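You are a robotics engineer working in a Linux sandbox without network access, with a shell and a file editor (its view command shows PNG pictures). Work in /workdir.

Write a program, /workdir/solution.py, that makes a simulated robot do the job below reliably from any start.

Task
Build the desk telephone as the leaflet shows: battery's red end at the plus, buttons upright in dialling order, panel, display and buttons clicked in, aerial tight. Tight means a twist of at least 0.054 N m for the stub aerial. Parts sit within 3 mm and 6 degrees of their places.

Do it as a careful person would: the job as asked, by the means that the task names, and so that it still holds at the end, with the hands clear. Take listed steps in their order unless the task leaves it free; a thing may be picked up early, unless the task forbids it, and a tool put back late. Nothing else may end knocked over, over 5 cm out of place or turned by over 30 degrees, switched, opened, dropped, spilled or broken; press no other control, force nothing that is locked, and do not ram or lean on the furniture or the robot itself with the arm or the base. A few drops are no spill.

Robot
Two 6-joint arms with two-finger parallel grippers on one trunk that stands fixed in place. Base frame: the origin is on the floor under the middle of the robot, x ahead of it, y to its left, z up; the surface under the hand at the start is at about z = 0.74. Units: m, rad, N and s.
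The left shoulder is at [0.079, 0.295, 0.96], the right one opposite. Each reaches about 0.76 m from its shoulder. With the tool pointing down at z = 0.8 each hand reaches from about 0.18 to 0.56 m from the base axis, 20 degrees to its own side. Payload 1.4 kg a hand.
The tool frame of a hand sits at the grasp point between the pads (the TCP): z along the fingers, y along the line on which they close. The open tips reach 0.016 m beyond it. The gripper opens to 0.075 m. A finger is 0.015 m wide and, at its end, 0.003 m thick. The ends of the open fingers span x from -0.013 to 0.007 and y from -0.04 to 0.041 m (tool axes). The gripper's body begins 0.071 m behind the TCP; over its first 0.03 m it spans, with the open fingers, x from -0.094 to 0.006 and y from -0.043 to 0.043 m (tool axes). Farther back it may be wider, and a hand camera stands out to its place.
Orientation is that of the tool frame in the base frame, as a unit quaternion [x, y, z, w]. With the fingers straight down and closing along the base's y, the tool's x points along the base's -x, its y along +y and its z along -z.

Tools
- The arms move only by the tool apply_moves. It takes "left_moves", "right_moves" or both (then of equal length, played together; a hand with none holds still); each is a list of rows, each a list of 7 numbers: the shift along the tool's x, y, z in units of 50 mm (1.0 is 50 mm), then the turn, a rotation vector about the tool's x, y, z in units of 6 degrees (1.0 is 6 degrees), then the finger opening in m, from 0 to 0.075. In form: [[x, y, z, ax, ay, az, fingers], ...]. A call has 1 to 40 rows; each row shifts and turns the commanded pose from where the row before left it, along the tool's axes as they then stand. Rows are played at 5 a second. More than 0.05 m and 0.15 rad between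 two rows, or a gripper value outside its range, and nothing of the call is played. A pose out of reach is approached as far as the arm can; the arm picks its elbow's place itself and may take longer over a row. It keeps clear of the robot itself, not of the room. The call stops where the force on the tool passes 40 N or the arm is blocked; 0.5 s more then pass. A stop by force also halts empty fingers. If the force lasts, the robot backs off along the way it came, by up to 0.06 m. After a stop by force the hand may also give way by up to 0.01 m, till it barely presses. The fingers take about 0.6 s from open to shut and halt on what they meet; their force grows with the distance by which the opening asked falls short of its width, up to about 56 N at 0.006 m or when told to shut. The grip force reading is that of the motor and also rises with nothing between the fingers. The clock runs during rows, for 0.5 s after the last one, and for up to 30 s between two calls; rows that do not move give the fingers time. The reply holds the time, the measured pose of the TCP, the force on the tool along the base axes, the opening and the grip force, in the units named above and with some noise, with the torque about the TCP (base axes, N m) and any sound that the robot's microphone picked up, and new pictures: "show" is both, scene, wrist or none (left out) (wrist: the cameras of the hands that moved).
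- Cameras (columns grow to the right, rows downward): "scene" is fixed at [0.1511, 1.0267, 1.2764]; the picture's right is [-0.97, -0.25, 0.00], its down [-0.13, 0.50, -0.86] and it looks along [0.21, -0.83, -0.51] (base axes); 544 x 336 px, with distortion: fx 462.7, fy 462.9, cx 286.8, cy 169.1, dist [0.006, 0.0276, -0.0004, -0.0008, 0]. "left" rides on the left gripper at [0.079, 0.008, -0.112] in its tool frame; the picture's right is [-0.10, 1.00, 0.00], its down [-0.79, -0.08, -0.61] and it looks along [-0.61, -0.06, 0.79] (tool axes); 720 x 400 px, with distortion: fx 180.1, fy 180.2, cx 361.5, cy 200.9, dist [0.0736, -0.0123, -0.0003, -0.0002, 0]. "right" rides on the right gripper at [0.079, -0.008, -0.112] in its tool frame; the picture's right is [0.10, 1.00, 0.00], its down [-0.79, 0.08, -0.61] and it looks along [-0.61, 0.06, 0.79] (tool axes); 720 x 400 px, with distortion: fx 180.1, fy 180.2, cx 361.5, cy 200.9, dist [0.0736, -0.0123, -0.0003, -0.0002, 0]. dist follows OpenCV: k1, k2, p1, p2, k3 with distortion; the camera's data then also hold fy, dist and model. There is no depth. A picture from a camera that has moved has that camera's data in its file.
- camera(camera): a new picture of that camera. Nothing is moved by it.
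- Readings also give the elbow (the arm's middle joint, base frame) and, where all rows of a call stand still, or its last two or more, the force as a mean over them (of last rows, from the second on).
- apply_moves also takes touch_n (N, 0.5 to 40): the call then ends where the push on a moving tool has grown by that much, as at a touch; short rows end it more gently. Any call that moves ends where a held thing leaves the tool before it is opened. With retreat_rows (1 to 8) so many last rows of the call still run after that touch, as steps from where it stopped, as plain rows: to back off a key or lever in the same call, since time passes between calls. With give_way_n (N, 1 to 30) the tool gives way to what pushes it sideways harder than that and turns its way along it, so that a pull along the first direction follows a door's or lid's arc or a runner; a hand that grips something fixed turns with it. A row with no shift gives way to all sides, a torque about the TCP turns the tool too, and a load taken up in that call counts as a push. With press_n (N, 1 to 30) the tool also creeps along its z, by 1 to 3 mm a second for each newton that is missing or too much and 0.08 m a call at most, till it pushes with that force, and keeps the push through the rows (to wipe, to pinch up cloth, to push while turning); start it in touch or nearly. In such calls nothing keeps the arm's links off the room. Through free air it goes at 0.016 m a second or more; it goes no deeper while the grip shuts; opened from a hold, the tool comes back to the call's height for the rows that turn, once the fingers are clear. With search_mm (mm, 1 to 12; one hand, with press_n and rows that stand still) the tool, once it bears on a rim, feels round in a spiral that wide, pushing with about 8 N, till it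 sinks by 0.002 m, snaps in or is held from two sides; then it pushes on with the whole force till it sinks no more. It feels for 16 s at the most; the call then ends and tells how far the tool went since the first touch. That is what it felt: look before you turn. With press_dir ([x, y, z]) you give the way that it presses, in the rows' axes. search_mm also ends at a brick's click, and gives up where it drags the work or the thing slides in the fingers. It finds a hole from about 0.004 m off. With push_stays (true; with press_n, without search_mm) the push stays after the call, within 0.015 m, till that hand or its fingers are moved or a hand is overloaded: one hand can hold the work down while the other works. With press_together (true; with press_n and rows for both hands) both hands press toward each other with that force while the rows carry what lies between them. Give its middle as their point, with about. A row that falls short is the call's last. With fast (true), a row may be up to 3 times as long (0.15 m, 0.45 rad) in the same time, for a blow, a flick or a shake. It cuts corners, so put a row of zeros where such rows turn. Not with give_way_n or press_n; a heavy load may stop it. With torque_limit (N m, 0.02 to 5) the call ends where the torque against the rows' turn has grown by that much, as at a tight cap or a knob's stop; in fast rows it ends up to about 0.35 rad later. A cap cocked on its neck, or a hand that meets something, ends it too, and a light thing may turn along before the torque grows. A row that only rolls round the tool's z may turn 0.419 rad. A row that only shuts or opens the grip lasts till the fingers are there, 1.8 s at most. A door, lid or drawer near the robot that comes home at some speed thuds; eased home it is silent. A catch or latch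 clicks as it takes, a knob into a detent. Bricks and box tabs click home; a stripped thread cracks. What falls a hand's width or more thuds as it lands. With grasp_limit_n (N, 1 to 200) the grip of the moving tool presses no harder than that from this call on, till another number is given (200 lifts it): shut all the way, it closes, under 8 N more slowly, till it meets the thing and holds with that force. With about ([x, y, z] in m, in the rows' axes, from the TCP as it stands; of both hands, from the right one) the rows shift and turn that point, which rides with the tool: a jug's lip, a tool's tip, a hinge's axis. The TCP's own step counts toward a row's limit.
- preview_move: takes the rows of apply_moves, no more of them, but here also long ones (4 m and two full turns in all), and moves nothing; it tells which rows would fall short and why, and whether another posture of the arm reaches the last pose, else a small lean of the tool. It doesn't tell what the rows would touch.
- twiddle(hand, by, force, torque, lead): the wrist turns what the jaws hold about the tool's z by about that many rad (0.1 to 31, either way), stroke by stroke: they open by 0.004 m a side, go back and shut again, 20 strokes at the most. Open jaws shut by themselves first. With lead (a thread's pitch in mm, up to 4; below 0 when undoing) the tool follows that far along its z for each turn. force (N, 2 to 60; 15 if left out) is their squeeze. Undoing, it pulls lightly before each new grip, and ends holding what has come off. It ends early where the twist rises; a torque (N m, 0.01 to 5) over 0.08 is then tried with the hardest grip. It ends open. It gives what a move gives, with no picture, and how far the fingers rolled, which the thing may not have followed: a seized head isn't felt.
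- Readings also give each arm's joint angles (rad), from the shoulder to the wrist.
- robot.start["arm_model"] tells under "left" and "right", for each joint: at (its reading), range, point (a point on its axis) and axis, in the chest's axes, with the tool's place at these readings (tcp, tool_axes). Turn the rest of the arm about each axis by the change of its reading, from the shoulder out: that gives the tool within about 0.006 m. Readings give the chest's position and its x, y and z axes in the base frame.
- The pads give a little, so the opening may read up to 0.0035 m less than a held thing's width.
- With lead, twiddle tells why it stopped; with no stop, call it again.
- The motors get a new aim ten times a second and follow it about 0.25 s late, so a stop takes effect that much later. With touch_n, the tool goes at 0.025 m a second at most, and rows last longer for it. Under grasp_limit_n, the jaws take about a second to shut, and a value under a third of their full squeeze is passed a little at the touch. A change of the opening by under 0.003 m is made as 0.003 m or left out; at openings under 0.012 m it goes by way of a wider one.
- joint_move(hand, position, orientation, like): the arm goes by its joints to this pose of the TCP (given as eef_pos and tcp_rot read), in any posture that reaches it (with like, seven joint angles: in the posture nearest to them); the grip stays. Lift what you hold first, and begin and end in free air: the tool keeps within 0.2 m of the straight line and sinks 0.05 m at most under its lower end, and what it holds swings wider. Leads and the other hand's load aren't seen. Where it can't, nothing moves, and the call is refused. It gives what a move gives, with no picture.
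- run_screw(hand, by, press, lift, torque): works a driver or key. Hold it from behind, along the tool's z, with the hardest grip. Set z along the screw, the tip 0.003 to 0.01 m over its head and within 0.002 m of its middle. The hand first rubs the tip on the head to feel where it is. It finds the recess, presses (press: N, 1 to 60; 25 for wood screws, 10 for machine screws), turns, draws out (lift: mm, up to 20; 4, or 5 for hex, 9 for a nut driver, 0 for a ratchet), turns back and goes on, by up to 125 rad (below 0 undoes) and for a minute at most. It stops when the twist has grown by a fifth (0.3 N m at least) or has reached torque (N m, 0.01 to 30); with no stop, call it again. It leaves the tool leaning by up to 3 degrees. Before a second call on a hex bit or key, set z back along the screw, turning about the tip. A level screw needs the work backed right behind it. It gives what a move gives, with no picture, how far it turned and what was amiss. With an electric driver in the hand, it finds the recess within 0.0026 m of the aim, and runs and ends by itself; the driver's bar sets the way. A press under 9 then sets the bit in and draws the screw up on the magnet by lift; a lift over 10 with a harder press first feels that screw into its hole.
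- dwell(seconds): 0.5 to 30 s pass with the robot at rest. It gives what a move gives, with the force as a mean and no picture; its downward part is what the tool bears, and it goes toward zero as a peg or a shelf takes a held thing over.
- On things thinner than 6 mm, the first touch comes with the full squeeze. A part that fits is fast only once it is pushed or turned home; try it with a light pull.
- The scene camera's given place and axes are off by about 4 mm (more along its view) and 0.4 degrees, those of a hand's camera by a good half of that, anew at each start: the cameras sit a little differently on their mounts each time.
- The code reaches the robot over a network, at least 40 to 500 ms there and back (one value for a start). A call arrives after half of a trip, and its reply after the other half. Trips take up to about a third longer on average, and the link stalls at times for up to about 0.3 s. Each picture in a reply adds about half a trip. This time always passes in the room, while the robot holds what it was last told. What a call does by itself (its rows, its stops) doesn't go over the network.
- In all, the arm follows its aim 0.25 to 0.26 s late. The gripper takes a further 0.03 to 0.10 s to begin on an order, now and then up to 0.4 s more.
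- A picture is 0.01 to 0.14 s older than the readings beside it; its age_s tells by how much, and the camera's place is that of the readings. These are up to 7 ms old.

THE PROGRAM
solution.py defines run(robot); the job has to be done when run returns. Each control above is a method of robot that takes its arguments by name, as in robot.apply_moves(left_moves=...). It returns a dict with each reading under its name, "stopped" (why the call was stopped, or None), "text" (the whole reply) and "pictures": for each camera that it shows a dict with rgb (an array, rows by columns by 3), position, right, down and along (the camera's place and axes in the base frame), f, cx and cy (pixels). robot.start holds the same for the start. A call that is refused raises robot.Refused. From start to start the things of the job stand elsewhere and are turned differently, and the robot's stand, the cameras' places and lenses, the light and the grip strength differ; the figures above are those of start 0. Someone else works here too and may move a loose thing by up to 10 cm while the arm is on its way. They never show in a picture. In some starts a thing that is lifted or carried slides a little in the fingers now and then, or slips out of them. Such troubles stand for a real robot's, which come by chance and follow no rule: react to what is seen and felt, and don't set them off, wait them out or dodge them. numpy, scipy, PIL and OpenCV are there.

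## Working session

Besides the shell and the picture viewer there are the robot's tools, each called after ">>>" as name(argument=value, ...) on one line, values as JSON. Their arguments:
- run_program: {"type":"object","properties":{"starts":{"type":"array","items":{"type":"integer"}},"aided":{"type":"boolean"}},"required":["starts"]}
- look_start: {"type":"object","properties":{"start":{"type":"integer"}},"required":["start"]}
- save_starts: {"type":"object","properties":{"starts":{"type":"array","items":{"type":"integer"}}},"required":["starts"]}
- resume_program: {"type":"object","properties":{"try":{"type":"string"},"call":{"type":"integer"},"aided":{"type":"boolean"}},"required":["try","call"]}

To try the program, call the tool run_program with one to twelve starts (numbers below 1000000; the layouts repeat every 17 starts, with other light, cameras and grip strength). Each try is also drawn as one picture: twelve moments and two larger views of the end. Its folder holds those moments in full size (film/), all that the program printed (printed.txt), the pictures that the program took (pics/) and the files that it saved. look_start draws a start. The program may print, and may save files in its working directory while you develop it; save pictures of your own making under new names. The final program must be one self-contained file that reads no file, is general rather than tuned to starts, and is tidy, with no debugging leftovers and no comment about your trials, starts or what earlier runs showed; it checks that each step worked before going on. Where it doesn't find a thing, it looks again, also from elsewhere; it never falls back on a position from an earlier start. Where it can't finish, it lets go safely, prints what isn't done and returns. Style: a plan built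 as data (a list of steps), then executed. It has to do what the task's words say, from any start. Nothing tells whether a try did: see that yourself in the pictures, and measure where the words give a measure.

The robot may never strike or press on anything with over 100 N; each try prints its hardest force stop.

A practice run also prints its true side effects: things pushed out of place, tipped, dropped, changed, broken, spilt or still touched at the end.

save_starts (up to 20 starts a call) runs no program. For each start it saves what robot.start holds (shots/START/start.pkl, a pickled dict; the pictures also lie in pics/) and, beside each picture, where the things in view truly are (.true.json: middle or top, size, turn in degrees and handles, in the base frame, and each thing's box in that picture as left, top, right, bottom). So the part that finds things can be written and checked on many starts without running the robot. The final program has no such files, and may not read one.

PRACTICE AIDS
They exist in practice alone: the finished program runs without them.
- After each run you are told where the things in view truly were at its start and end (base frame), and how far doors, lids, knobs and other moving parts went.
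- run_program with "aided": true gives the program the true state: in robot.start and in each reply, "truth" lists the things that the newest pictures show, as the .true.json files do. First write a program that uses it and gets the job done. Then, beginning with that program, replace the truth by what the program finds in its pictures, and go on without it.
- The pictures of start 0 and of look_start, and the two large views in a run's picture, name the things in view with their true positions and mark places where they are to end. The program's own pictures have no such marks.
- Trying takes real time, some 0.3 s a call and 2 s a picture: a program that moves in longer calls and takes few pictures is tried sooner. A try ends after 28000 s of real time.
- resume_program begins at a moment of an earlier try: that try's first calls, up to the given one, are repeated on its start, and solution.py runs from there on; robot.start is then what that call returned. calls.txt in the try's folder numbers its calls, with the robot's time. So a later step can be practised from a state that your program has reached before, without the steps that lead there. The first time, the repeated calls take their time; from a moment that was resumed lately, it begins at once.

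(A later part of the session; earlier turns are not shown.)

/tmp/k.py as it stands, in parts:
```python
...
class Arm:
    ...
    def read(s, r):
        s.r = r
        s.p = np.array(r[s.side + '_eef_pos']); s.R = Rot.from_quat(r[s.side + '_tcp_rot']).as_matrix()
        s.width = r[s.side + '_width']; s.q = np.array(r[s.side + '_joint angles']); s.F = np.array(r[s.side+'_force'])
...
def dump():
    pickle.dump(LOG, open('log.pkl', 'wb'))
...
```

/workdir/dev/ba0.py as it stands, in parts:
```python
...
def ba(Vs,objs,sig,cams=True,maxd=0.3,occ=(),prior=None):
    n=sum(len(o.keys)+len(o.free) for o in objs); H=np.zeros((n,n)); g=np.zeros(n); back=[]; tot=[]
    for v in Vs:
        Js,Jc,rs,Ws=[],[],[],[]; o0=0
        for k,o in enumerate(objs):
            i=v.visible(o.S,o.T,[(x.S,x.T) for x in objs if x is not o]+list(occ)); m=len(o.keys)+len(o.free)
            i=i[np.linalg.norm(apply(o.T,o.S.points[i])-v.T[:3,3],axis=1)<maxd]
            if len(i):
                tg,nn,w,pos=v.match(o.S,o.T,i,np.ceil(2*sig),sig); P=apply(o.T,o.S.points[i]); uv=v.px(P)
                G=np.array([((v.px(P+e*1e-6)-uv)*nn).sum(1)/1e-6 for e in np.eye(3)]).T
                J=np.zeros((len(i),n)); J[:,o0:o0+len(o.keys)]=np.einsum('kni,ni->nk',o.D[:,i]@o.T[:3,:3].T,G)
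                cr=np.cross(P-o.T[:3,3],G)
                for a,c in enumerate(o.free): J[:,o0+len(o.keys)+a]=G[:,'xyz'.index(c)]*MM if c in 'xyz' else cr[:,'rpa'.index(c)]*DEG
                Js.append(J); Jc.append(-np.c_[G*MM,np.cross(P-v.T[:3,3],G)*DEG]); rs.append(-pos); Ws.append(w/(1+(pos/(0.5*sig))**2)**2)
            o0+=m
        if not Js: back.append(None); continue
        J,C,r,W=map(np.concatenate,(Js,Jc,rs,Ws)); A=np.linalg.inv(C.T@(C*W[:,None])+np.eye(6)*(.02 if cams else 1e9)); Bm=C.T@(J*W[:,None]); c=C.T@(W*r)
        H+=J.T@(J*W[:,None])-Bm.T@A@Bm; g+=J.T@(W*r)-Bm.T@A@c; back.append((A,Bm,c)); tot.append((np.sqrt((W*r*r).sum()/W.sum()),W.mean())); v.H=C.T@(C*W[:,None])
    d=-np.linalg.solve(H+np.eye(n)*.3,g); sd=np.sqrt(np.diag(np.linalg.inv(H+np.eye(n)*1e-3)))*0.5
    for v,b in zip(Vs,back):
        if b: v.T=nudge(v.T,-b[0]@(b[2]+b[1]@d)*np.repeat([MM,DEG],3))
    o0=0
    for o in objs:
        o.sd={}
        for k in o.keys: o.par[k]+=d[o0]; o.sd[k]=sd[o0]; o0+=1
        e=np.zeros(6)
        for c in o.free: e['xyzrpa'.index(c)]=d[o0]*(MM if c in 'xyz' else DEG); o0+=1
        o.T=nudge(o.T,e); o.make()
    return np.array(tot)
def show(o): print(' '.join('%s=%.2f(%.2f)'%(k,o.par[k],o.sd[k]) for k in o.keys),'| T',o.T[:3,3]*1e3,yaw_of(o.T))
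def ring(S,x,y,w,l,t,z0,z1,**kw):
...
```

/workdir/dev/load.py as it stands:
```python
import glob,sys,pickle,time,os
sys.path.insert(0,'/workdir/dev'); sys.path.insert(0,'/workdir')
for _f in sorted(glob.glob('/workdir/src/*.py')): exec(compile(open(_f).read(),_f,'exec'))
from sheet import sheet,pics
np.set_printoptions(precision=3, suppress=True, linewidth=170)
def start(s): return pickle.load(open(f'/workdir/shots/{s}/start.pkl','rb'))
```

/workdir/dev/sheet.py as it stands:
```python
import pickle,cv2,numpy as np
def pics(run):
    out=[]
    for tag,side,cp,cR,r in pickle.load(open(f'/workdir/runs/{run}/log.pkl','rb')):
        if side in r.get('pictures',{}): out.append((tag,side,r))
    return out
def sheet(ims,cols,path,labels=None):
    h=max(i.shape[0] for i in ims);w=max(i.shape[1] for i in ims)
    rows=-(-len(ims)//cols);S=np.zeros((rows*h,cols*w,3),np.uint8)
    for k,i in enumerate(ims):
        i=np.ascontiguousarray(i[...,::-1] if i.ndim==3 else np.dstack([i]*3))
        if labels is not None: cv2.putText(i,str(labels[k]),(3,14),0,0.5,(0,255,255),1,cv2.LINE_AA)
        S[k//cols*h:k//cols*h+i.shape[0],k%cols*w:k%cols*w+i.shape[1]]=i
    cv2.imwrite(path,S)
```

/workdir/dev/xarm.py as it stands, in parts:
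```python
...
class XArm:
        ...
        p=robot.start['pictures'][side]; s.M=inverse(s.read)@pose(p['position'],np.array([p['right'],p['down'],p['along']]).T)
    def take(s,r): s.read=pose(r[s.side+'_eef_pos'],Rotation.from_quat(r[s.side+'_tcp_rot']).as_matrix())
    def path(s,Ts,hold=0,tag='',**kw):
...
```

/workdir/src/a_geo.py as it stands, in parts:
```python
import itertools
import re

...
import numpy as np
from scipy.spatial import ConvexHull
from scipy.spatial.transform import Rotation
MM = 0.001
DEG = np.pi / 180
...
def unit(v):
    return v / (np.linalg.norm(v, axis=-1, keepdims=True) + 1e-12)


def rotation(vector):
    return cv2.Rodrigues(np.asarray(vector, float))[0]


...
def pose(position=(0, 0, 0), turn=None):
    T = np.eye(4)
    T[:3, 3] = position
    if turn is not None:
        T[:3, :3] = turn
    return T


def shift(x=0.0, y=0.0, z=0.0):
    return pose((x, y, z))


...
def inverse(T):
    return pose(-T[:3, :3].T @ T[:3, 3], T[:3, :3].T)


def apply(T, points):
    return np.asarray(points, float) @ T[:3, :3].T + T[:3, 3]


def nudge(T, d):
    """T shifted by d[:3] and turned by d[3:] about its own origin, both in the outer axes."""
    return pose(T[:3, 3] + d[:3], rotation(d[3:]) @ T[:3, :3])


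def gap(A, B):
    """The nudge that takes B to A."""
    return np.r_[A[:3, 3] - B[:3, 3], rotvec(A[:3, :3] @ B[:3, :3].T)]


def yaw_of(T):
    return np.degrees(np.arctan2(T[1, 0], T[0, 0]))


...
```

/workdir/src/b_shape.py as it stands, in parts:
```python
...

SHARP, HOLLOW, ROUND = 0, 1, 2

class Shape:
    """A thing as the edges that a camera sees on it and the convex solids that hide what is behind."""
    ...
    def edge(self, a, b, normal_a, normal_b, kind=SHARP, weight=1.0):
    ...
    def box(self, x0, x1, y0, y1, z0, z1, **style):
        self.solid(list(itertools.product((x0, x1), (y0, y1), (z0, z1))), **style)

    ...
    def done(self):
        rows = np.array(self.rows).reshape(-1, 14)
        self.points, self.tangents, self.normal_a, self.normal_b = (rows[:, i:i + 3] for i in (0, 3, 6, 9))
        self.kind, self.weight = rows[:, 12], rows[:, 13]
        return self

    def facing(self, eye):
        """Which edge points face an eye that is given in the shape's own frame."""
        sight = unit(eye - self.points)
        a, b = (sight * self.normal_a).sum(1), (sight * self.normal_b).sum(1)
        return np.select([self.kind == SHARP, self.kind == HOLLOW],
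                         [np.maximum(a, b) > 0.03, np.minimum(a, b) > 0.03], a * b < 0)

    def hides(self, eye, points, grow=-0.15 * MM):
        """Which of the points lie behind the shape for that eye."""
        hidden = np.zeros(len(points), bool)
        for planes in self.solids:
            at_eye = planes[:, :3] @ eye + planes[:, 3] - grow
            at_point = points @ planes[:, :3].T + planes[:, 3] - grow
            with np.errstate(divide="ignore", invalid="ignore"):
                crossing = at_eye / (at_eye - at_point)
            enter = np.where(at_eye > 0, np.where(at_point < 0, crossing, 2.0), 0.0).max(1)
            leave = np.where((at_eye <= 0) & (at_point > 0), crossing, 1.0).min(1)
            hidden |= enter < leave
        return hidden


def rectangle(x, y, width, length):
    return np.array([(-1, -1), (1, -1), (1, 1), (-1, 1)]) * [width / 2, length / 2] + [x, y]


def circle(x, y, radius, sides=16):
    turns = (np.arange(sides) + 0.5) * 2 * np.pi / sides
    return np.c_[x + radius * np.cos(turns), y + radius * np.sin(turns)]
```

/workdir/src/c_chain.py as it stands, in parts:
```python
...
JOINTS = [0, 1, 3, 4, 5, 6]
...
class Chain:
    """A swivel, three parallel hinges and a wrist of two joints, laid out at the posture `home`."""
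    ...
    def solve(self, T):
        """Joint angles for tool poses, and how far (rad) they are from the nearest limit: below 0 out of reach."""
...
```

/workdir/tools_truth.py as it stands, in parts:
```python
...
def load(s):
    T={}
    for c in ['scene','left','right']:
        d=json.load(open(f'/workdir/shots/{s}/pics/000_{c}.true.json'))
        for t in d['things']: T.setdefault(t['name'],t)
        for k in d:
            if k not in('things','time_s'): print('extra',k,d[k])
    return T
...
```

```bash
cd /workdir; cat > /tmp/a.py <<'E'
exec(open('/workdir/dev/load.py').read())
np.set_printoptions(precision=1, suppress=True, linewidth=200,formatter={'float':lambda v:'%5.1f'%v})
for s in (12,):
    S=start(s); C=Chain(S['arm_model']['right'],pose(S['chest position']))
    L=pickle.load(open(f'runs/009_start{s}/log.pkl','rb')); prev=None;n=0
    for k,(tag,side,cp,cR,r) in enumerate(L):
        if side!='right': continue
        q=np.array(r['right_joint angles'])[JOINTS]; qc,_=C.solve(pose(cp,cR)); p=np.array(r['right_eef_pos'])
        if prev is not None and ((tag=='J3' and n<28) or k>=len(L)-10): print('%3s'%tag,'dqc',(qc-prev[1])*1e3,'dq',(q-prev[0])*1e3,'lag',(qc-q)*1e3,'dp',(p-prev[2])*1e3);n+=1
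        prev=q,qc,p
E
python /tmp/a.py
```

```text
 J3 dqc [ -0.6  10.9  -8.0   0.0   0.0   0.0] dq [  0.0   7.0   0.0  -7.0   0.0  -2.0] lag [  0.8  10.6 -11.8   0.8   1.1 -10.8] dp [  1.2   0.0  -3.4]
 J3 dqc [  1.0  -1.6  -0.5   0.0  -0.0  -0.0] dq [  1.0   0.0  -4.0   0.0   0.0   0.0] lag [  0.8   9.0  -8.3   0.8   1.1 -10.8] dp [  0.2   1.3   0.6]
 J3 dqc [ -1.2  -2.1   2.7  -0.0   0.0  -0.0] dq [ -1.0   0.0   0.0   0.0   0.0   0.0] lag [  0.6   6.9  -5.6   0.8   1.1 -10.8] dp [  0.4  -0.4   0.2]
 J3 dqc [  0.1  -1.7   2.9  -0.0   0.0  -0.0] dq [  0.0   0.0   4.0  -2.0   0.0   0.0] lag [  0.7   5.2  -6.6   2.8   1.1 -10.8] dp [ -1.0  -0.7  -1.1]
 J3 dqc [  0.1   3.9  -3.1   0.0   0.0   0.0] dq [  0.0   0.0   1.0  -1.0   0.0   0.0] lag [  0.8   9.1 -10.8   3.8   1.1 -10.8] dp [ -0.2   0.1  -0.4]
 J3 dqc [ -0.4   9.0  -5.2   0.0   0.0   0.0] dq [  0.0  10.0 -10.0   0.0   0.0   0.0] lag [  0.4   8.1  -6.0   3.8   1.1 -10.8] dp [  2.1   1.3  -1.9]
 J3 dqc [ -0.1   3.3   4.9  -0.0   0.0  -0.0] dq [  0.0   3.0   5.0   0.0   0.0   0.0] lag [  0.3   8.4  -6.1   3.8   1.1 -10.8] dp [ -1.4  -1.3  -2.0]
 J3 dqc [  0.9   4.3 -13.6   0.0  -0.0   0.0] dq [  0.0   0.0  -3.0 -17.0   0.0   0.0] lag [  0.5   0.4  -8.8   0.5  -2.5 -10.5] dp [  4.3   3.1   1.2]
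 J3 dqc [  0.6  -4.4   6.0  -0.0   0.0  -0.0] dq [  2.0   1.0  -5.0   0.0   2.0   0.0] lag [ -0.8  -5.0   2.2   0.5  -4.5 -10.5] dp [  1.1   1.7   0.7]
 J3 dqc [ -1.2  -6.7  12.8  -0.0   0.0  -0.0] dq [ -2.0  -8.0  21.0   0.0   0.0   0.0] lag [ -0.1  -3.7  -6.0   0.5  -4.5 -10.5] dp [ -4.4  -3.6  -1.4]
 J3 dqc [ -0.1   2.4  -8.2   0.0  -0.0   0.0] dq [  0.0   0.0 -13.0   0.0   0.0   0.0] lag [ -0.2  -1.3  -1.1   0.5  -4.5 -10.5] dp [  3.0   1.7   2.3]
 J3 dqc [  0.6   7.7   0.9  -0.0   0.0   0.0] dq [  0.0   3.0   0.0   0.0  -2.0   0.0] lag [  0.4   3.4  -0.3   0.5  -2.5 -10.5] dp [  0.1  -0.2  -0.8]
 J3 dqc [  1.1  11.6  -0.6   0.0   0.0   0.0] dq [  2.0  14.0  -5.0   0.0   0.0   0.0] lag [ -0.5   1.0   4.2   0.5  -2.5 -10.5] dp [ -0.8   0.7  -5.3]
 J3 dqc [ -1.3   1.9   1.9  -0.0   0.0  -0.0] dq [ -2.0   0.0   5.0   0.0   0.0   0.0] lag [  0.2   2.8   1.1   0.5  -2.5 -10.5] dp [ -0.6  -1.0  -0.7]
 J3 dqc [  0.8   1.0  -2.4   0.0  -0.0   0.0] dq [  1.0   0.0   0.0  -2.0   0.0   0.0] lag [ -1.5  -2.2   2.8  -8.7  -6.4 -13.2] dp [ -0.1   0.3  -0.4]
 J3 dqc [  0.0  -0.5  -1.7   0.0  -0.0   0.0] dq [  0.0   0.0   0.0   0.0   0.0   0.0] lag [ -1.5  -2.7   1.1  -8.7  -6.4 -13.2] dp [  0.0   0.0   0.1]
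 J3 dqc [  0.0  -0.2  -1.8   0.0  -0.0   0.0] dq [ -1.0   0.0  -5.0   0.0  -1.0  -2.0] lag [ -0.5  -2.9   4.3  -8.7  -5.4 -11.2] dp [  1.4   0.9   1.3]
 J3 dqc [ -0.0   0.2   3.1  -0.0   0.0  -0.0] dq [ -2.0   0.0   9.0  -7.0  -2.0   0.0] lag [  1.5  -2.7  -1.6  -1.7  -3.4 -11.2] dp [ -0.7  -1.1  -1.7]
 J3 dqc [  1.4   4.0  -1.7   0.0   0.0   0.0] dq [  3.0   2.0  -4.0  -2.0   2.0  -3.0] lag [ -0.1  -0.7   0.7   0.3  -5.4  -8.2] dp [  0.6   2.3   0.6]
 J3 dqc [ -2.7   8.5   2.2  -0.0   0.0   0.0] dq [ -1.0   5.0   6.0   0.0   0.0   0.0] lag [ -1.8   2.8  -3.2   0.3  -5.4  -8.2] dp [ -1.3  -2.3  -3.3]
 J3 dqc [  0.5   9.8  -5.4   0.0   0.0   0.0] dq [ -2.0   8.0  -6.0   0.0  -2.0  -2.0] lag [  0.7   4.6  -2.6   0.3  -3.4  -6.2] dp [  0.5   0.2  -2.4]
 J3 dqc [  0.4  -3.2  -8.9   0.0  -0.0   0.0] dq [ -2.0  -5.0  -2.0  -9.0  -2.0   2.0] lag [  3.0  -6.5  -7.1   0.3   2.6   7.6] dp [  2.5   1.2   1.8]
 J3 dqc [  1.3  -4.0   0.1  -0.0  -0.0  -0.0] dq [  2.0   0.0  -5.0   2.0   0.0   0.0] lag [  2.3 -10.5  -2.1  -1.7   2.6   7.6] dp [  1.3   1.4   2.3]
 J3 dqc [  0.2  -1.3   5.2  -0.0   0.0  -0.0] dq [  0.0  -7.0   7.0  -2.0   0.0   2.0] lag [  2.5  -4.8  -3.9   0.3   2.6   5.6] dp [ -1.2  -0.9   0.7]
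 J3 dqc [  0.4   4.4  -1.6   0.0   0.0   0.0] dq [  2.0   0.0   2.0  -3.0   0.0   0.0] lag [  0.9  -0.4  -7.5   3.3   2.6   5.6] dp [  0.0   0.6  -0.9]
 J3 dqc [ -0.8   7.0  -1.4   0.0   0.0   0.0] dq [  0.0   2.0  -4.0   0.0   2.0   0.0] lag [  0.1   4.5  -4.9   3.3   0.6   5.6] dp [  1.1   0.7   0.4]
 J3 dqc [ -0.7  11.1   1.4  -0.0   0.0   0.0] dq [  0.0  10.0   2.0  -2.0   0.0   0.0] lag [ -0.6   5.7  -5.5   5.3   0.6   5.6] dp [ -0.9  -0.9  -4.4]
 J3 dqc [ -0.1   6.9  -1.3   0.0   0.0   0.0] dq [  0.0  13.0 -10.0   4.0   0.0   0.0] lag [ -0.7  -0.5   3.2   1.3   0.6   5.6] dp [  0.6   0.7  -2.7]
    dqc [  0.0   0.0   0.0   0.0   0.0   0.0] dq [  0.0  -2.0  11.0  -7.0   0.0   0.0] lag [ -1.1  -3.7  -1.9  -1.7  -7.9   3.8] dp [ -1.3  -0.8  -1.9]
    dqc [  0.0   0.0   0.0   0.0   0.0   0.0] dq [  0.0   0.0  -4.0   0.0  -2.0   0.0] lag [ -1.1  -3.7   2.1  -1.7  -5.9   3.8] dp [  0.5   0.3   0.5]
    dqc [  0.0   0.0   0.0   0.0   0.0   0.0] dq [  0.0   0.0   2.0   0.0   2.0   2.0] lag [ -1.1  -3.7   0.1  -1.7  -7.9   1.8] dp [  0.1  -0.4   0.2]
    dqc [  0.0   0.0   0.0   0.0   0.0   0.0] dq [  0.0   0.0   0.0   0.0  -2.0  -2.0] lag [ -1.1  -3.7   0.1  -1.7  -5.9   3.8] dp [ -0.2   0.3  -0.1]
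    dqc [  0.0   0.0   0.0   0.0   0.0   0.0] dq [  1.0   0.0   0.0   0.0   0.0   0.0] lag [ -2.1  -3.7   0.1  -1.7  -5.9   3.8] dp [ -0.1   0.3   0.1]
    dqc [  0.0   0.0   0.0   0.0   0.0   0.0] dq [ -1.0   0.0   0.0   0.0   0.0   2.0] lag [ -1.1  -3.7   0.1  -1.7  -5.9   1.8] dp [  0.0  -0.5   0.0]
    dqc [  0.0   0.0   0.0   0.0   0.0   0.0] dq [  1.0   0.0   0.0   0.0   0.0  -2.0] lag [ -2.1  -3.7   0.1  -1.7  -5.9   3.8] dp [ -0.2   0.3   0.0]
    dqc [  0.0   0.0   0.0   0.0   0.0   0.0] dq [ -1.0   0.0   0.0   0.0   0.0   2.0] lag [ -1.1  -3.7   0.1  -1.7  -5.9   1.8] dp [  0.0  -0.2  -0.1]
    dqc [  0.0   0.0   0.0   0.0   0.0   0.0] dq [  0.0   0.0  -2.0   0.0   0.0  -2.0] lag [ -1.1  -3.7   2.1  -1.7  -5.9   3.8] dp [  0.7   0.3   0.4]
    dqc [  0.0   0.0   0.0   0.0   0.0   0.0] dq [  0.0  -1.0   4.0   0.0   0.0   0.0] lag [ -1.1  -2.7  -1.9  -1.7  -5.9   3.8] dp [ -0.5  -0.2  -0.3]
```

```bash
cd /workdir; cat > /tmp/a.py <<'E'
exec(open('/workdir/dev/load.py').read())
ims=[]
for s,k in ((4,0),(12,6),(13,11)):
    p=pics(f'007_start{s}')[k]; im=p[2]['pictures'][p[1]]['rgb'][::-1,::-1]; f=im.astype(np.float32)
    b=(f[...,2]-f[...,0])/(f[...,2]+f[...,0]+20)
    ims+=[im,np.clip(b*400+60,0,255).astype(np.uint8)]
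sheet(ims,2,'/tmp/s1.png')
E
python /tmp/a.py
```

```text
(no output)
```

View /tmp/s1.png

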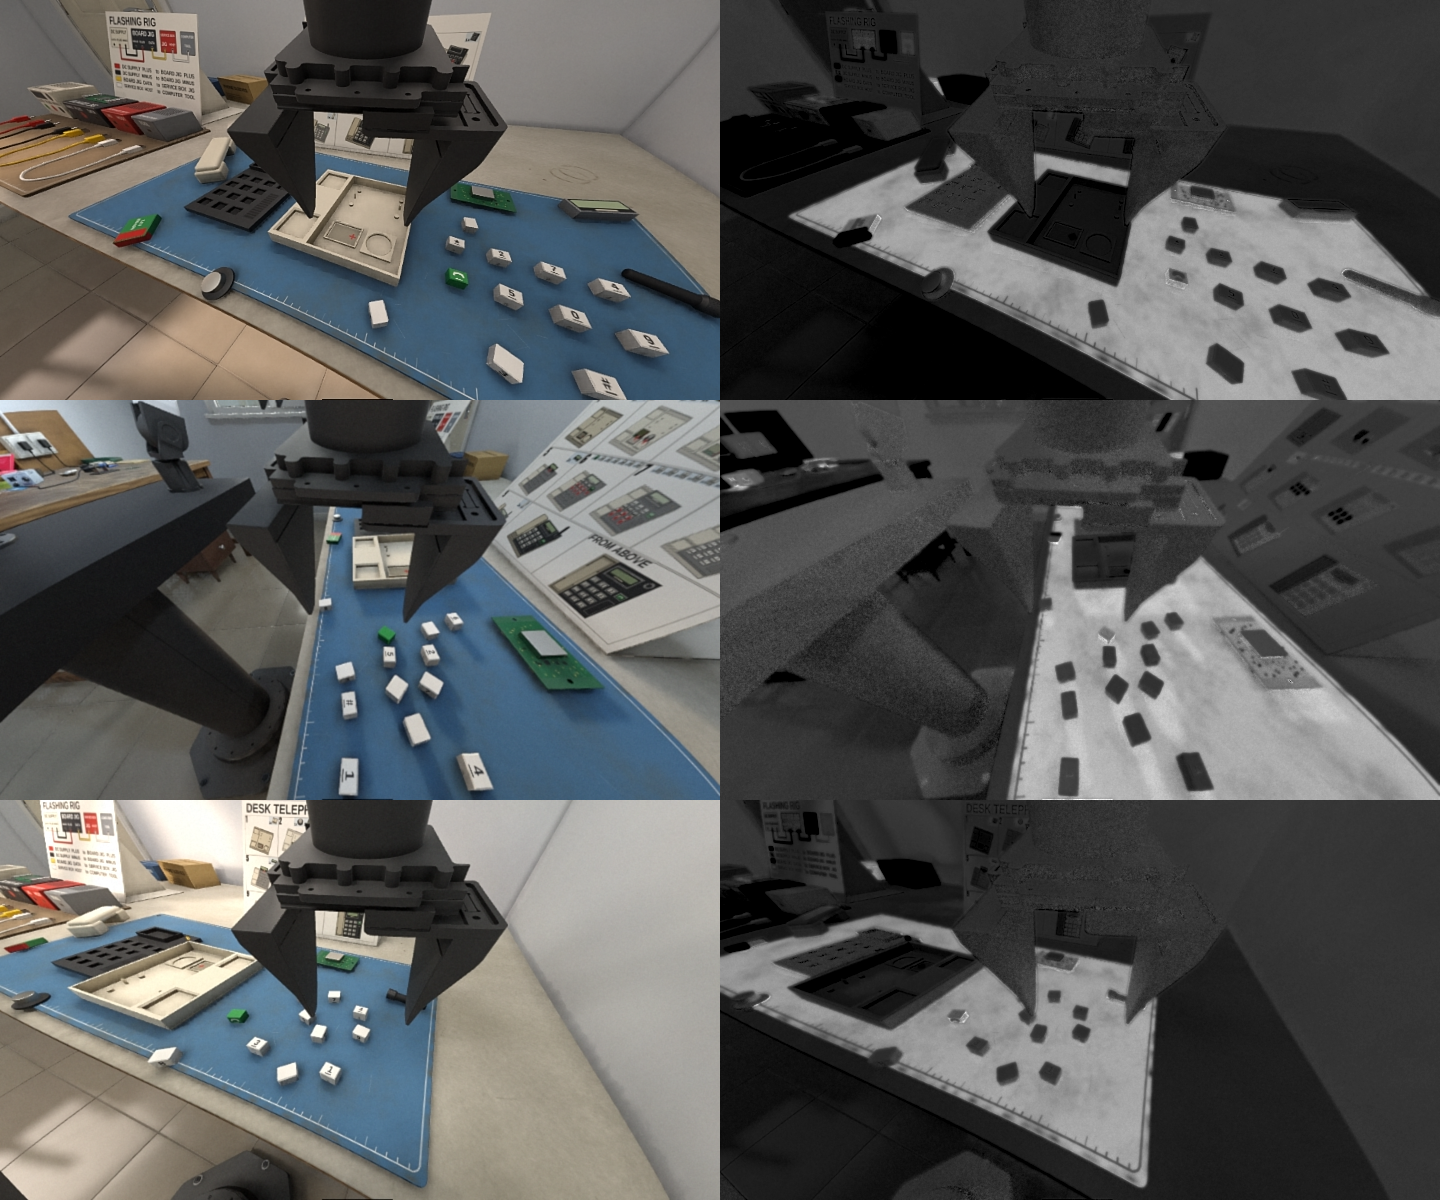

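```bash
cd /workdir; cat > /tmp/a.py <<'E'
exec(open('/workdir/dev/load.py').read())
P=pics('006_start0'); g=lambda im:(255*(im/255.)**0.6).astype(np.uint8)
ims=[g(cv2.resize(P[k][2]['pictures']['left']['rgb'][::-1,::-1][60:400,190:530],None,fx=1.5,fy=1.5,interpolation=cv2.INTER_CUBIC)) for k in (0,1,2)]
sheet(ims,3,'/tmp/s1.png')
P=[p for p in pics('007_start4') if p[0]=='finger']
ims=[g(cv2.resize(P[k][2]['pictures']['right']['rgb'][::-1,::-1][0:250,210:520],None,fx=2.5,fy=2.5,interpolation=cv2.INTER_CUBIC)) for k in (0,3)]
sheet(ims,2,'/tmp/s2.png'); print([p[2][p[1]+'_width'] for p in P])
E
python /tmp/a.py; cat dev/ex4.py | head -24
```

```text
[0.0751, 0.05, 0.0299, 0.015, 0.0, 0.0751, 0.05, 0.0299, 0.015, 0.0]
def run(robot):
    L, R = setup(robot)
    def both(tag):
        r = robot.apply_moves(left_moves=[[0]*6+[L.grip]]*5, right_moves=[[0]*6+[R.grip]]*5, show='both'); L.read(r); R.read(r); LOG.append((tag,'left',L.cp,L.cR,r))
    def say(A, tag, r): print(tag, 't', r['t'], 'p', A.p, 'p-cp', (A.p-A.cp)*1e3, 'F', A.F, r['stopped'], [l for l in r['text'].split('\n') if not l.startswith(('left_','right_','chest','t:'))])
    try:
        jm(R, [0.33, -0.10, 0.88], ori(0)); jm(L, [0.33, 0.20, 0.95], ori(0))
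        L.go([0.33, 0.04, 0.93], ori(-80, 55))
        for yaw, g in [(0, 0.0), (0, 0.05), (-60, 0.05), (45, 0.03), (90, 0.03), (130, 0.03)]:
            R.go([0.33, -0.03, 0.85], ori(yaw), grip=g); both('grip %d' % yaw)
        R.go([0.33, -0.15, 0.88], ori(0), grip=0)
        L.go([0.33, 0.20, 0.95], ori(0))
        # low views of the panel's edge
        for p, yaw in [((0.50, 0.30, 0.81), 60), ((0.50, 0.36, 0.81), 75), ((0.47, 0.45, 0.82), 40)]:
            if reach(L, np.array(p), ori(yaw, 40)): L.go(p, ori(yaw, 40), show='wrist', hold=5, tag='low')
        L.go([0.33, 0.30, 0.95], ori(0))
        # contact tests on the bare mat
        for p, Rm in [((0.33, -0.27, 0.78), ori(0)), ((0.46, -0.17, 0.78), ori(20, 25))]:
            R.go(np.array(p) + [0, 0, .05], Rm); R.go(p, Rm, hold=5)
            r = R.go(R.cp - [0, 0, 0.04], Rm, touch_n=3, step=0.004, tag='touch'); say(R, 'touch', r)
            for i in range(2): r = R.go(R.cp, Rm, hold=3, tag='after'); say(R, 'after', r)
            r = R.go(R.cp + [0, 0, 0.02], Rm, hold=5, tag='up'); say(R, 'up', r)
            jm(R, p, Rm)
            for dz in (0, 10, 15, 20, 25, 30, 40, 50, 60, 40, 20, 0):
```

View /tmp/s1.png

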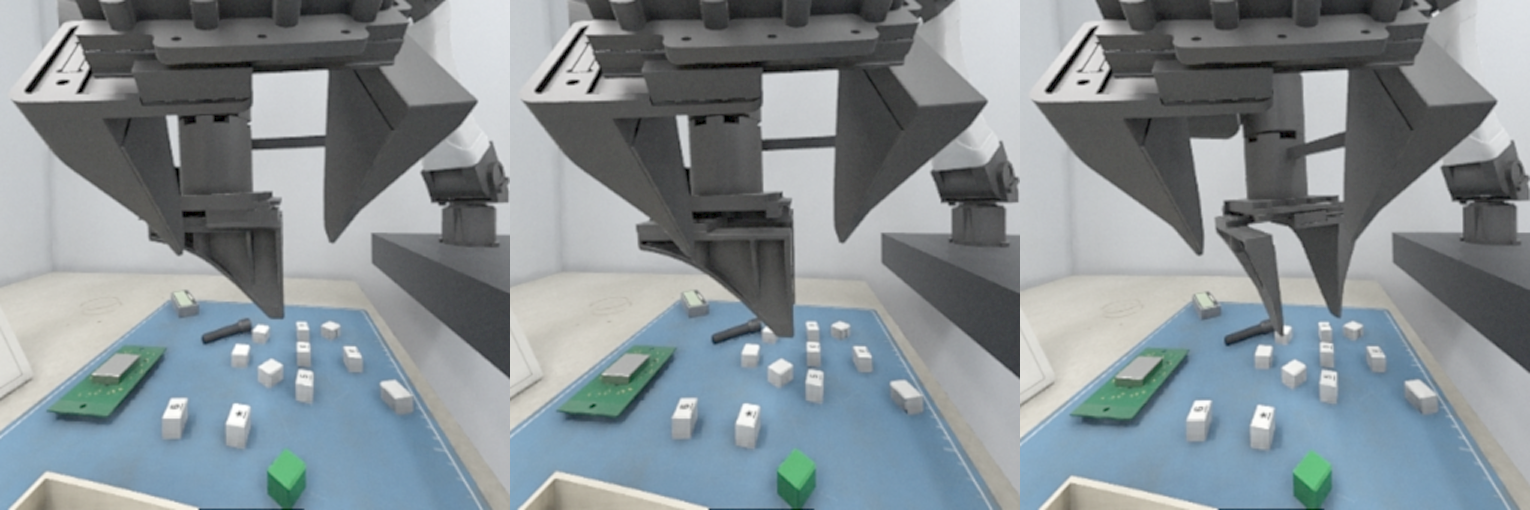

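View /tmp/s2.png

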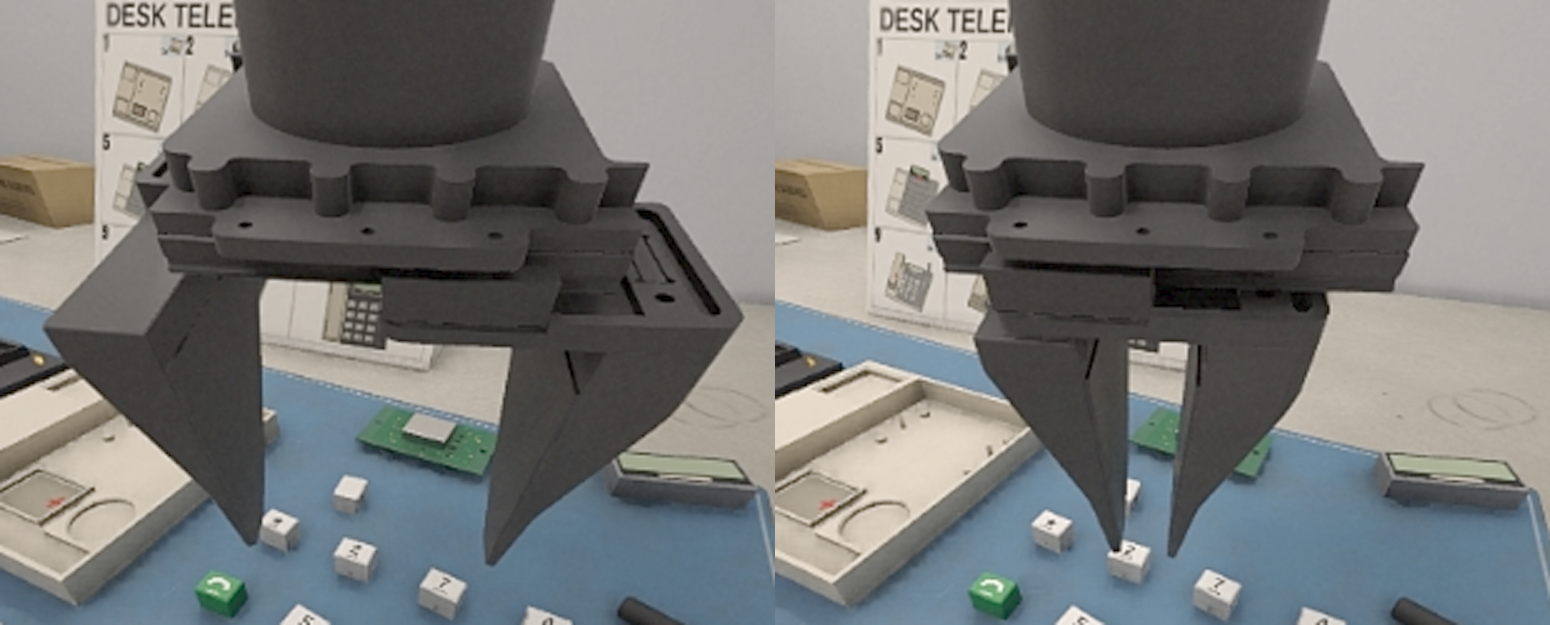

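```bash
cd /workdir; python - <<'E'
s=open('src/b_shape.py').read()
s=s.replace("SHARP, HOLLOW, ROUND = 0, 1, 2","SHARP, HOLLOW, ROUND, LINE = 0, 1, 2, 3")
s=s.replace("""        return np.select([self.kind == SHARP, self.kind == HOLLOW],
                         [np.maximum(a, b) > 0.03, np.minimum(a, b) > 0.03], a * b < 0)""","""        return np.select([self.kind == SHARP, self.kind == ROUND],
                         [np.maximum(a, b) > 0.03, a * b < 0], np.minimum(a, b) > 0.03)""")
s=s.replace("""        self.kind, self.weight = rows[:, 12], rows[:, 13]
""","""        self.kind, self.weight = rows[:, 12], rows[:, 13]
        self.hull = np.vstack(self.corners)
        self.low, self.high = self.hull.min(0), self.hull.max(0)
        self.middle, self.radius = (self.low + self.high) / 2, np.linalg.norm(self.high - self.low) / 2
""")
s=s.replace("""        hidden = np.zeros(len(points), bool)
        for planes in self.solids:
            at_eye = planes[:, :3] @ eye + planes[:, 3] - grow
            at_point = points @ planes[:, :3].T + planes[:, 3] - grow
            with np.errstate(divide="ignore", invalid="ignore"):
                crossing = at_eye / (at_eye - at_point)
            enter = np.where(at_eye > 0, np.where(at_point < 0, crossing, 2.0), 0.0).max(1)
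            leave = np.where((at_eye <= 0) & (at_point > 0), crossing, 1.0).min(1)
            hidden |= enter < leave
        return hidden
""","""        hidden = np.zeros(len(points), bool)
        near = np.linalg.norm(np.cross(unit(points - eye), self.middle - eye), axis=1) < self.radius + grow
        for planes in self.solids if near.any() else ():
            at_eye = (planes[:, :3] @ eye + planes[:, 3] - grow)[:, None]
            at_point = planes[:, :3] @ points[near].T + planes[:, 3:] - grow
            crossing = at_eye / (at_eye - at_point + 1e-15)
            enter = np.where(at_eye > 0, np.where(at_point < 0, crossing, 2.0), 0.0).max(0)
            leave = np.where((at_eye <= 0) & (at_point > 0), crossing, 1.0).min(0)
            hidden[near] |= enter < leave
        return hidden

    def distance(self, points):
        \"\"\"Roughly how far each point (of an array of any layout) lies outside the shape.\"\"\"
        return np.min([(points @ planes[:, :3].T + planes[:, 3]).max(-1) for planes in self.solids], axis=0)
""")
open('src/b_shape.py','w').write(s)
E
cat > src/d_view.py <<'E'


# ---------------------------------------------------------------- pictures and fitting shapes to them

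def spread(along, about):
    """A pose's covariance from its deviations in mm and degrees (one figure or three each)."""
    return np.diag(np.r_[np.ones(3) * along * MM, np.ones(3) * about * DEG] ** 2)


class Body:
    """A shape at a believed pose. Without a `doubt` (covariance) a fit leaves it where it is."""

    def __init__(self, shape, T, doubt=None):
        self.shape, self.T, self.doubt = shape, T, doubt


class View:
    """A picture with its lens and its camera's believed pose."""

    def __init__(self, picture):
        self.rgb = picture["rgb"]
        self.focal = np.array([picture["f"], picture.get("fy", picture["f"])])
        self.centre = np.array([picture["cx"], picture["cy"]])
        self.lens = np.array(picture.get("dist", np.zeros(5)), float)
        axes = Rotation.from_matrix(np.array([picture["right"], picture["down"], picture["along"]]).T)
        self.read = self.T = pose(picture["position"], axes.as_matrix())
        self.doubt = None
        self.blocked = np.zeros(self.rgb.shape[:2], np.uint8)
        self.blockers = []

    @functools.cached_property
    def smooth(self):
        return cv2.GaussianBlur(self.rgb.astype(np.float32), (0, 0), 0.6)

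    @functools.cached_property
    def blue(self):
        red, green, blue = cv2.split(cv2.GaussianBlur(self.smooth, (0, 0), 1.0))
        return cv2.morphologyEx(np.minimum(blue - red, 3 * (blue - green)) / (blue + red + 20), cv2.MORPH_CLOSE,
                                np.ones((5, 5)))

    def project(self, points):
        local = (points - self.T[:3, 3]) @ self.T[:3, :3]
        depth = np.maximum(local[..., 2], 1e-3)
        x, y = local[..., 0] / depth, local[..., 1] / depth
        k1, k2, p1, p2, k3 = self.lens
        r2 = np.minimum(x * x + y * y, 6.0)
        scale = 1 + r2 * (k1 + r2 * (k2 + r2 * k3))
        u = x * scale + 2 * p1 * np.clip(x * y, -6, 6) + p2 * (r2 + 2 * np.minimum(x * x, 6))
        v = y * scale + 2 * p2 * np.clip(x * y, -6, 6) + p1 * (r2 + 2 * np.minimum(y * y, 6))
        return np.stack([u, v], -1) * self.focal + self.centre

    def rays(self, pixels):
        K = np.array([[self.focal[0], 0, self.centre[0]], [0, self.focal[1], self.centre[1]], [0, 0, 1]])
        flat = cv2.undistortPointsIter(np.array(pixels, float).reshape(-1, 1, 2), K, self.lens, None, None,
                                       (cv2.TERM_CRITERIA_COUNT, 20, 0))[:, 0]
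        return unit(np.c_[flat, np.ones(len(flat))]) @ self.T[:3, :3].T

    def shows(self, points):
        """Which points lie in the picture and are not behind the gripper."""
        u, v = np.moveaxis(self.project(points), -1, 0)
        rows, columns = self.blocked.shape
        inside = (u > 4) & (v > 4) & (u < columns - 5) & (v < rows - 5)
        return inside & (self.blocked[(v * inside).astype(int), (u * inside).astype(int)] == 0)

    def hidden(self, points, but=()):
        hidden = np.zeros(len(points), bool)
        for body in self.blockers:
            if not any(body is other for other in but):
                back = inverse(body.T)
                hidden |= body.shape.hides(apply(back, self.T[:3, 3]), apply(back, points), 0.3 * MM)
        return hidden

    def sample(self, points, image=None):
        pixels = self.project(points).astype(np.float32)
        return cv2.remap(self.smooth if image is None else image, pixels, None, cv2.INTER_CUBIC,
                         borderMode=cv2.BORDER_REPLICATE)

    def seen(self, body, but=()):
        """The indices of a body's edge points that should show."""
        shape = body.shape
        eye = apply(inverse(body.T), self.T[:3, 3])
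        index = np.flatnonzero(shape.facing(eye))
        index = index[self.shows(apply(body.T, shape.points[index]))]
        index = index[~shape.hides(eye, shape.points[index])]
        return index[~self.hidden(apply(body.T, shape.points[index]), (body, *but))]

    def edges(self, body, index, width, image=None):
        """For edge points: the points, the pixels to the likeliest edge across them, its strength, pixels per m."""
        points = apply(body.T, body.shape.points[index])
        pixels = self.project(points)
        rates = np.stack([self.project(points + 1e-5 * axis) - pixels for axis in np.eye(3)], -1) / 1e-5
        along = np.einsum("nij,nj->ni", rates, body.shape.tangents[index] @ body.T[:3, :3].T)
        density = np.minimum(1.0, np.linalg.norm(along, axis=1) * body.shape.spacing * MM / 2.5)
        along = unit(along)
        across = along[:, ::-1] * [-1, 1]
        offsets = np.arange(-np.ceil(2 * width) - 2.5, np.ceil(2 * width) + 2.6, 0.5)
        grid = pixels[:, None] + offsets[:, None] * across[:, None]
        profile = sum(cv2.remap(self.smooth if image is None else image, (grid + k * along[:, None]).astype(np.float32),
                                None, cv2.INTER_CUBIC, borderMode=cv2.BORDER_REPLICATE) for k in (-1, 0, 1)) / 3
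        profile = profile.reshape(len(points), len(offsets), -1)
        step = np.linalg.norm(profile[:, 5:-3] - profile[:, 3:-5], axis=2)
        light = profile.mean(2)
        ridge = 2 * light[:, 4:-4] - light[:, :-8] - light[:, 8:]
        is_line = body.shape.kind[index, None] == LINE
        response = np.where(is_line, ridge, step)
        before, here, after = response[:, :-2], response[:, 1:-1], response[:, 2:]
        contrast = np.where(is_line, light[:, 5:-5] - np.maximum(light[:, 1:-9], light[:, 9:-1]), here)
        contrast = np.maximum(contrast, 0) / (4 + 0.05 * np.abs(light[:, 5:-5]))
        strength = ((here > before) & (here >= after)) * contrast ** 2 / (1 + contrast ** 2)
        place = offsets[5:-5] + np.clip(0.25 * (before - after) / np.minimum(before - 2 * here + after, -1e-6), -.25, .25)
        best = np.arange(len(points)), (strength * (1 + 0.15 * np.log1p(contrast))
                                        * np.exp(-0.5 * (place / width) ** 2)).argmax(1)
        return points, place[best], strength[best], density * body.shape.weight[index], \
            np.einsum("ni,nij->nj", across, rates)


def adjust(views, bodies, widths, channel=None):
    """Moves the doubtful ones among views and bodies till the bodies' edges lie on the pictures' edges.

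    Each of them gets `sure`, the covariance that is left. Returns, for each body, the share of its
    edges that the pictures bear out and how much edge there was to see.
    """
    free = [item for item in (*views, *bodies) if item.doubt is not None]
    slots = {id(item): slice(6 * k, 6 * k + 6) for k, item in enumerate(free)}
    believed = [item.T for item in free]
    prior = block_diag(*[np.linalg.inv(item.doubt) for item in free]) if free else np.zeros((0, 0))
    information, visible = prior, {}
    for round_, width in enumerate(widths):
        rows, offsets, weights, shares, owners = [np.zeros((0, len(prior)))], [[]], [[]], [[]], [[]]
        for view, (k, body) in itertools.product(views, enumerate(bodies)):
            if round_ % 3 == 0:
                visible[id(view), k] = view.seen(body)
            if len(visible[id(view), k]):
                points, offset, strength, share, rate = view.edges(body, visible[id(view), k], width,
                                                                   channel and channel(view))
                row = np.zeros((len(points), len(prior)))
                for item, sign in ((view, -1), (body, 1)):
                    if item.doubt is not None:
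                        row[:, slots[id(item)]] = sign * np.c_[rate, np.cross(points - item.T[:3, 3], rate)]
                for gathered, new in zip((rows, offsets, weights, shares, owners),
                                         (row, offset, strength * share, share, np.full(len(points), k))):
                    gathered.append(new)
        rows, offsets, weights, shares, owners = map(np.concatenate, (rows, offsets, weights, shares, owners))
        pull = prior @ np.concatenate([[]] + [gap(T, item.T) for T, item in zip(believed, free)])
        step = np.zeros(len(prior))
        for tolerance in (1.0, 0.7, 0.5, 0.5):
            trust = weights / (1 + ((offsets - rows @ step) / (tolerance * width)) ** 2) ** 2 / (0.5 * width) ** 2
            information = prior + rows.T @ (rows * trust[:, None])
            step = np.linalg.solve(information, pull + rows.T @ (trust * offsets))
        for item in free:
            item.T = nudge(item.T, step[slots[id(item)]])
    covariance = np.linalg.inv(information)
    for item in free:
        item.sure = covariance[slots[id(item)], slots[id(item)]]
    borne = weights * np.exp(-0.5 * ((offsets - rows @ step) / 0.6) ** 2)
    amounts = np.bincount(owners.astype(int), shares, len(bodies))
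    return np.bincount(owners.astype(int), borne, len(bodies)) / (amounts + 1e-6), amounts


def overlap(view, mat, changes):
    """The one among several nudges of the camera that lays the mat's outline best over the blue in the picture."""
    v, u = np.mgrid[3:view.rgb.shape[0]:7, 3:view.rgb.shape[1]:7].reshape(2, -1)
    v, u = v[view.blocked[v, u] == 0], u[view.blocked[v, u] == 0]
    blue = view.blue[v, u]
    vote = np.clip(blue / np.percentile(blue, 97) * 3 - 1.8, -0.6, 0.6)
    rays, scores = view.rays(np.c_[u, v]), []
    for change in changes:
        turned = rays @ rotation(change[3:]).T
        eye = view.T[:3, 3] + change[:3] - mat.T[:3, 3]
        hits = eye[:2] + turned[:, :2] * (eye[2] / np.maximum(-turned[:, 2:], 1e-3))
        scores.append(vote[(np.abs(hits) < mat.shape.high[:2]).all(1)].sum())
    return changes[np.argmax(scores)]


def grid(*axes):
    return np.array(list(itertools.product(*axes)), float)
E
python - <<'E'
s=open('/workdir/src/a_geo.py').read()
s=s.replace("import itertools\n","import functools\nimport itertools\n").replace("from scipy.spatial import ConvexHull","from scipy.linalg import block_diag\nfrom scipy.spatial import ConvexHull")
open('/workdir/src/a_geo.py','w').write(s)
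E
cat > dev/ba.py <<'E'
exec(open('/workdir/dev/load.py').read())
from scipy.spatial import cKDTree
class Obj(Body):
    "parametric body for bundle adjustment"
    def __init__(s,build,par,T,free='xya',fixed=(),share=None):
        s.build,s.par,s.T,s.free,s.fixed,s.share,s.doubt=build,dict(par),T,free,fixed,share,None; s.make()
    def make(s):
        if s.share is not None: s.shape,s.keys,s.D=s.share.shape,[],s.share.D; return
        S=s.shape=s.build(**s.par); s.keys=[k for k in s.par if k not in s.fixed]; s.D=[]
        ft=lambda S:np.c_[S.points,np.abs(S.tangents)*1e-3,(S.normal_a+S.normal_b)*1e-3]
        for k in s.keys:
            p=dict(s.par);p[k]+=2e-3;S2=s.build(**p); d,j=cKDTree(ft(S2)).query(ft(S))
            s.D.append((S2.points[j]-S.points)/2e-3*(d<5e-5)[:,None])
        s.D=np.array(s.D).reshape(len(s.keys),len(S.points),3)
def ba(pairs,sig,cam=None,maxd=0.3):
    "pairs: list of (view,[objs]); cam: 6 sigmas (mm,deg) about view.T0 or None for fixed"
    objs=[]
    for v,os_ in pairs:
        for o in os_:
            for x in (o.share,o):
                if x is not None and not any(x is y for y in objs): objs.append(x)
    n=0
    for o in objs: o.k0=n; o.p0=n+len(o.keys); n=o.p0+len(o.free)
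    H=np.zeros((n,n)); g=np.zeros(n); back=[]; tot=[]; U=np.repeat([MM,DEG],3)
    for v,os_ in pairs:
        Js,Jc,rs,Ws=[],[],[],[]
        for o in os_:
            i=v.seen(o); i=i[np.linalg.norm(apply(o.T,o.shape.points[i])-v.T[:3,3],axis=1)<getattr(o,'maxd',maxd)]
            if not len(i): continue
            P,pos,st,sh,G=v.edges(o,i,sig); J=np.zeros((len(i),n)); m=o.share or o
            J[:,m.k0:m.p0]=np.einsum('kni,ni->nk',o.D[:,i]@o.T[:3,:3].T,G); cr=np.cross(P-o.T[:3,3],G)
            for a,c in enumerate(o.free): J[:,o.p0+a]=G[:,'xyz'.index(c)]*MM if c in 'xyz' else cr[:,'rpa'.index(c)]*DEG
            Js.append(J); Jc.append(-np.c_[G,np.cross(P-v.T[:3,3],G)]*U); rs.append(-pos); Ws.append(st*sh/(1+(pos/(0.5*sig))**2)**2/.25)
        if not Js: back.append(None); continue
        J,C,r,W=map(np.concatenate,(Js,Jc,rs,Ws)); pr=np.ones(6)*1e9 if cam is None else 1/np.array(cam,float)**2
        A=np.linalg.inv(C.T@(C*W[:,None])+np.diag(pr)); Bm=C.T@(J*W[:,None]); c=C.T@(W*r)+(pr*gap(v.T,v.T0)/U if hasattr(v,'T0') and cam is not None else 0)
        H+=J.T@(J*W[:,None])-Bm.T@A@Bm; g+=J.T@(W*r)-Bm.T@A@c; back.append((A,Bm,c)); tot.append((np.sqrt((W*r*r).sum()/W.sum()),W.mean()/4)); v.H=C.T@(C*W[:,None])
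    d=-np.linalg.solve(H+np.eye(n)*1,g); sd=np.sqrt(np.diag(np.linalg.inv(H+np.eye(n)*1e-3)))
    for (v,_),b in zip(pairs,back):
        if b: v.T=nudge(v.T,-b[0]@(b[2]+b[1]@d)*U)
    for o in objs:
        o.sd=dict(zip(o.keys,sd[o.k0:o.p0]))
        for k,x in zip(o.keys,d[o.k0:o.p0]): o.par[k]+=x
        e=np.zeros(6)
        for a,c in enumerate(o.free): e['xyzrpa'.index(c)]=d[o.p0+a]
        o.T=nudge(o.T,e*U); o.make()
    return np.array(tot)
def show(o): print(' '.join('%s=%.2f(%.2f)'%(k,o.par[k],o.sd[k]) for k in o.keys),'| T',o.T[:3,3]*1e3,'%.2f'%yaw_of(o.T))
def draw(v,bodies,z=2,at=None,size=80,gamma=1):
    im=cv2.resize((255*(v.rgb/255.)**gamma).astype(np.uint8),None,fx=z,fy=z,interpolation=cv2.INTER_CUBIC)
    for b in bodies:
        for u in (v.project(apply(b.T,b.shape.points[v.seen(b)]))+0.5)*z-0.5: cv2.circle(im,(int(u[0]*16),int(u[1]*16)),12,(255,0,0),-1,cv2.LINE_AA,4)
    if at is not None:
        c=(v.project(np.array(at))+.5)*z; im=cv2.getRectSubPix(im,(int(size*z),int(size*z)),(float(round(c[0]))+.5,float(round(c[1]))+.5))
    return im[::-1,::-1]
E
cat > /tmp/a.py <<'E'
exec(open('/workdir/dev/ba.py').read())
def finger(xf,xb,t0,t1,t2,bs,zt,zk):
    S=Shape(2.03)
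    for s in (1,):
        y=lambda t:s*t
        S.edge((xf,y(t0),zt-1),(xf,y(t1),zk+1),(1,0,0),(0,s,0)); S.edge((xf,y(t1),zk),(xf,y(t2),-22),(1,0,0),(0,s,0))
        S.edge((xb-bs*2/30,0,zt-2),(xb-bs,0,zt-30),(0,-s,0),(0,-s,0))
        S.edge((xf,0,zt),(xf,y(t0),zt),(1,0,0),(1,0,0),weight=2)
        S.edge((xf-1,0,zt),(xb+1,0,zt),(0,-s,0),(0,-s,0))
        S.edge((xf,0,zt-2),(xf,0,-30),(1,0,0),(1,0,0),weight=.3)
    S.box(-1,0,0,1,-80,-79,edges=False)
    return S.done()
FP=dict(xf=6,xb=-7,t0=2,t1=4.5,t2=11,bs=18,zt=16,zk=0)
groups=[]
def mk(r,side):
    v=View(r['pictures'][side]); tool=pose(r[side+'_eef_pos'],Rotation.from_quat(r[side+'_tcp_rot']).as_matrix()); v.T=inverse(tool)@v.read; v.w=r[side+'_width']; v.side=side; return v
F=Obj(finger,FP,np.eye(4),'',fixed=('zk',)); pairs=[]
for s in range(17):
    for side in ('left','right'):
        v=mk(start(s),side); v.T0=v.T.copy(); pairs.append((v,[Obj(None,{},shift(0,sg*v.w/2,0)@np.diag([1,sg,1,1.]),'',share=F) for sg in (1,-1)]))
ims=[draw(v,o,5,(0,0,0),130,.6) for v,o in pairs[:4]]
sheet([i[150:500] for i in ims],2,'/tmp/s1.png')
pickle.dump(0,open('/tmp/x','wb'))
E
python /tmp/a.py
```

```text
(no output)
```

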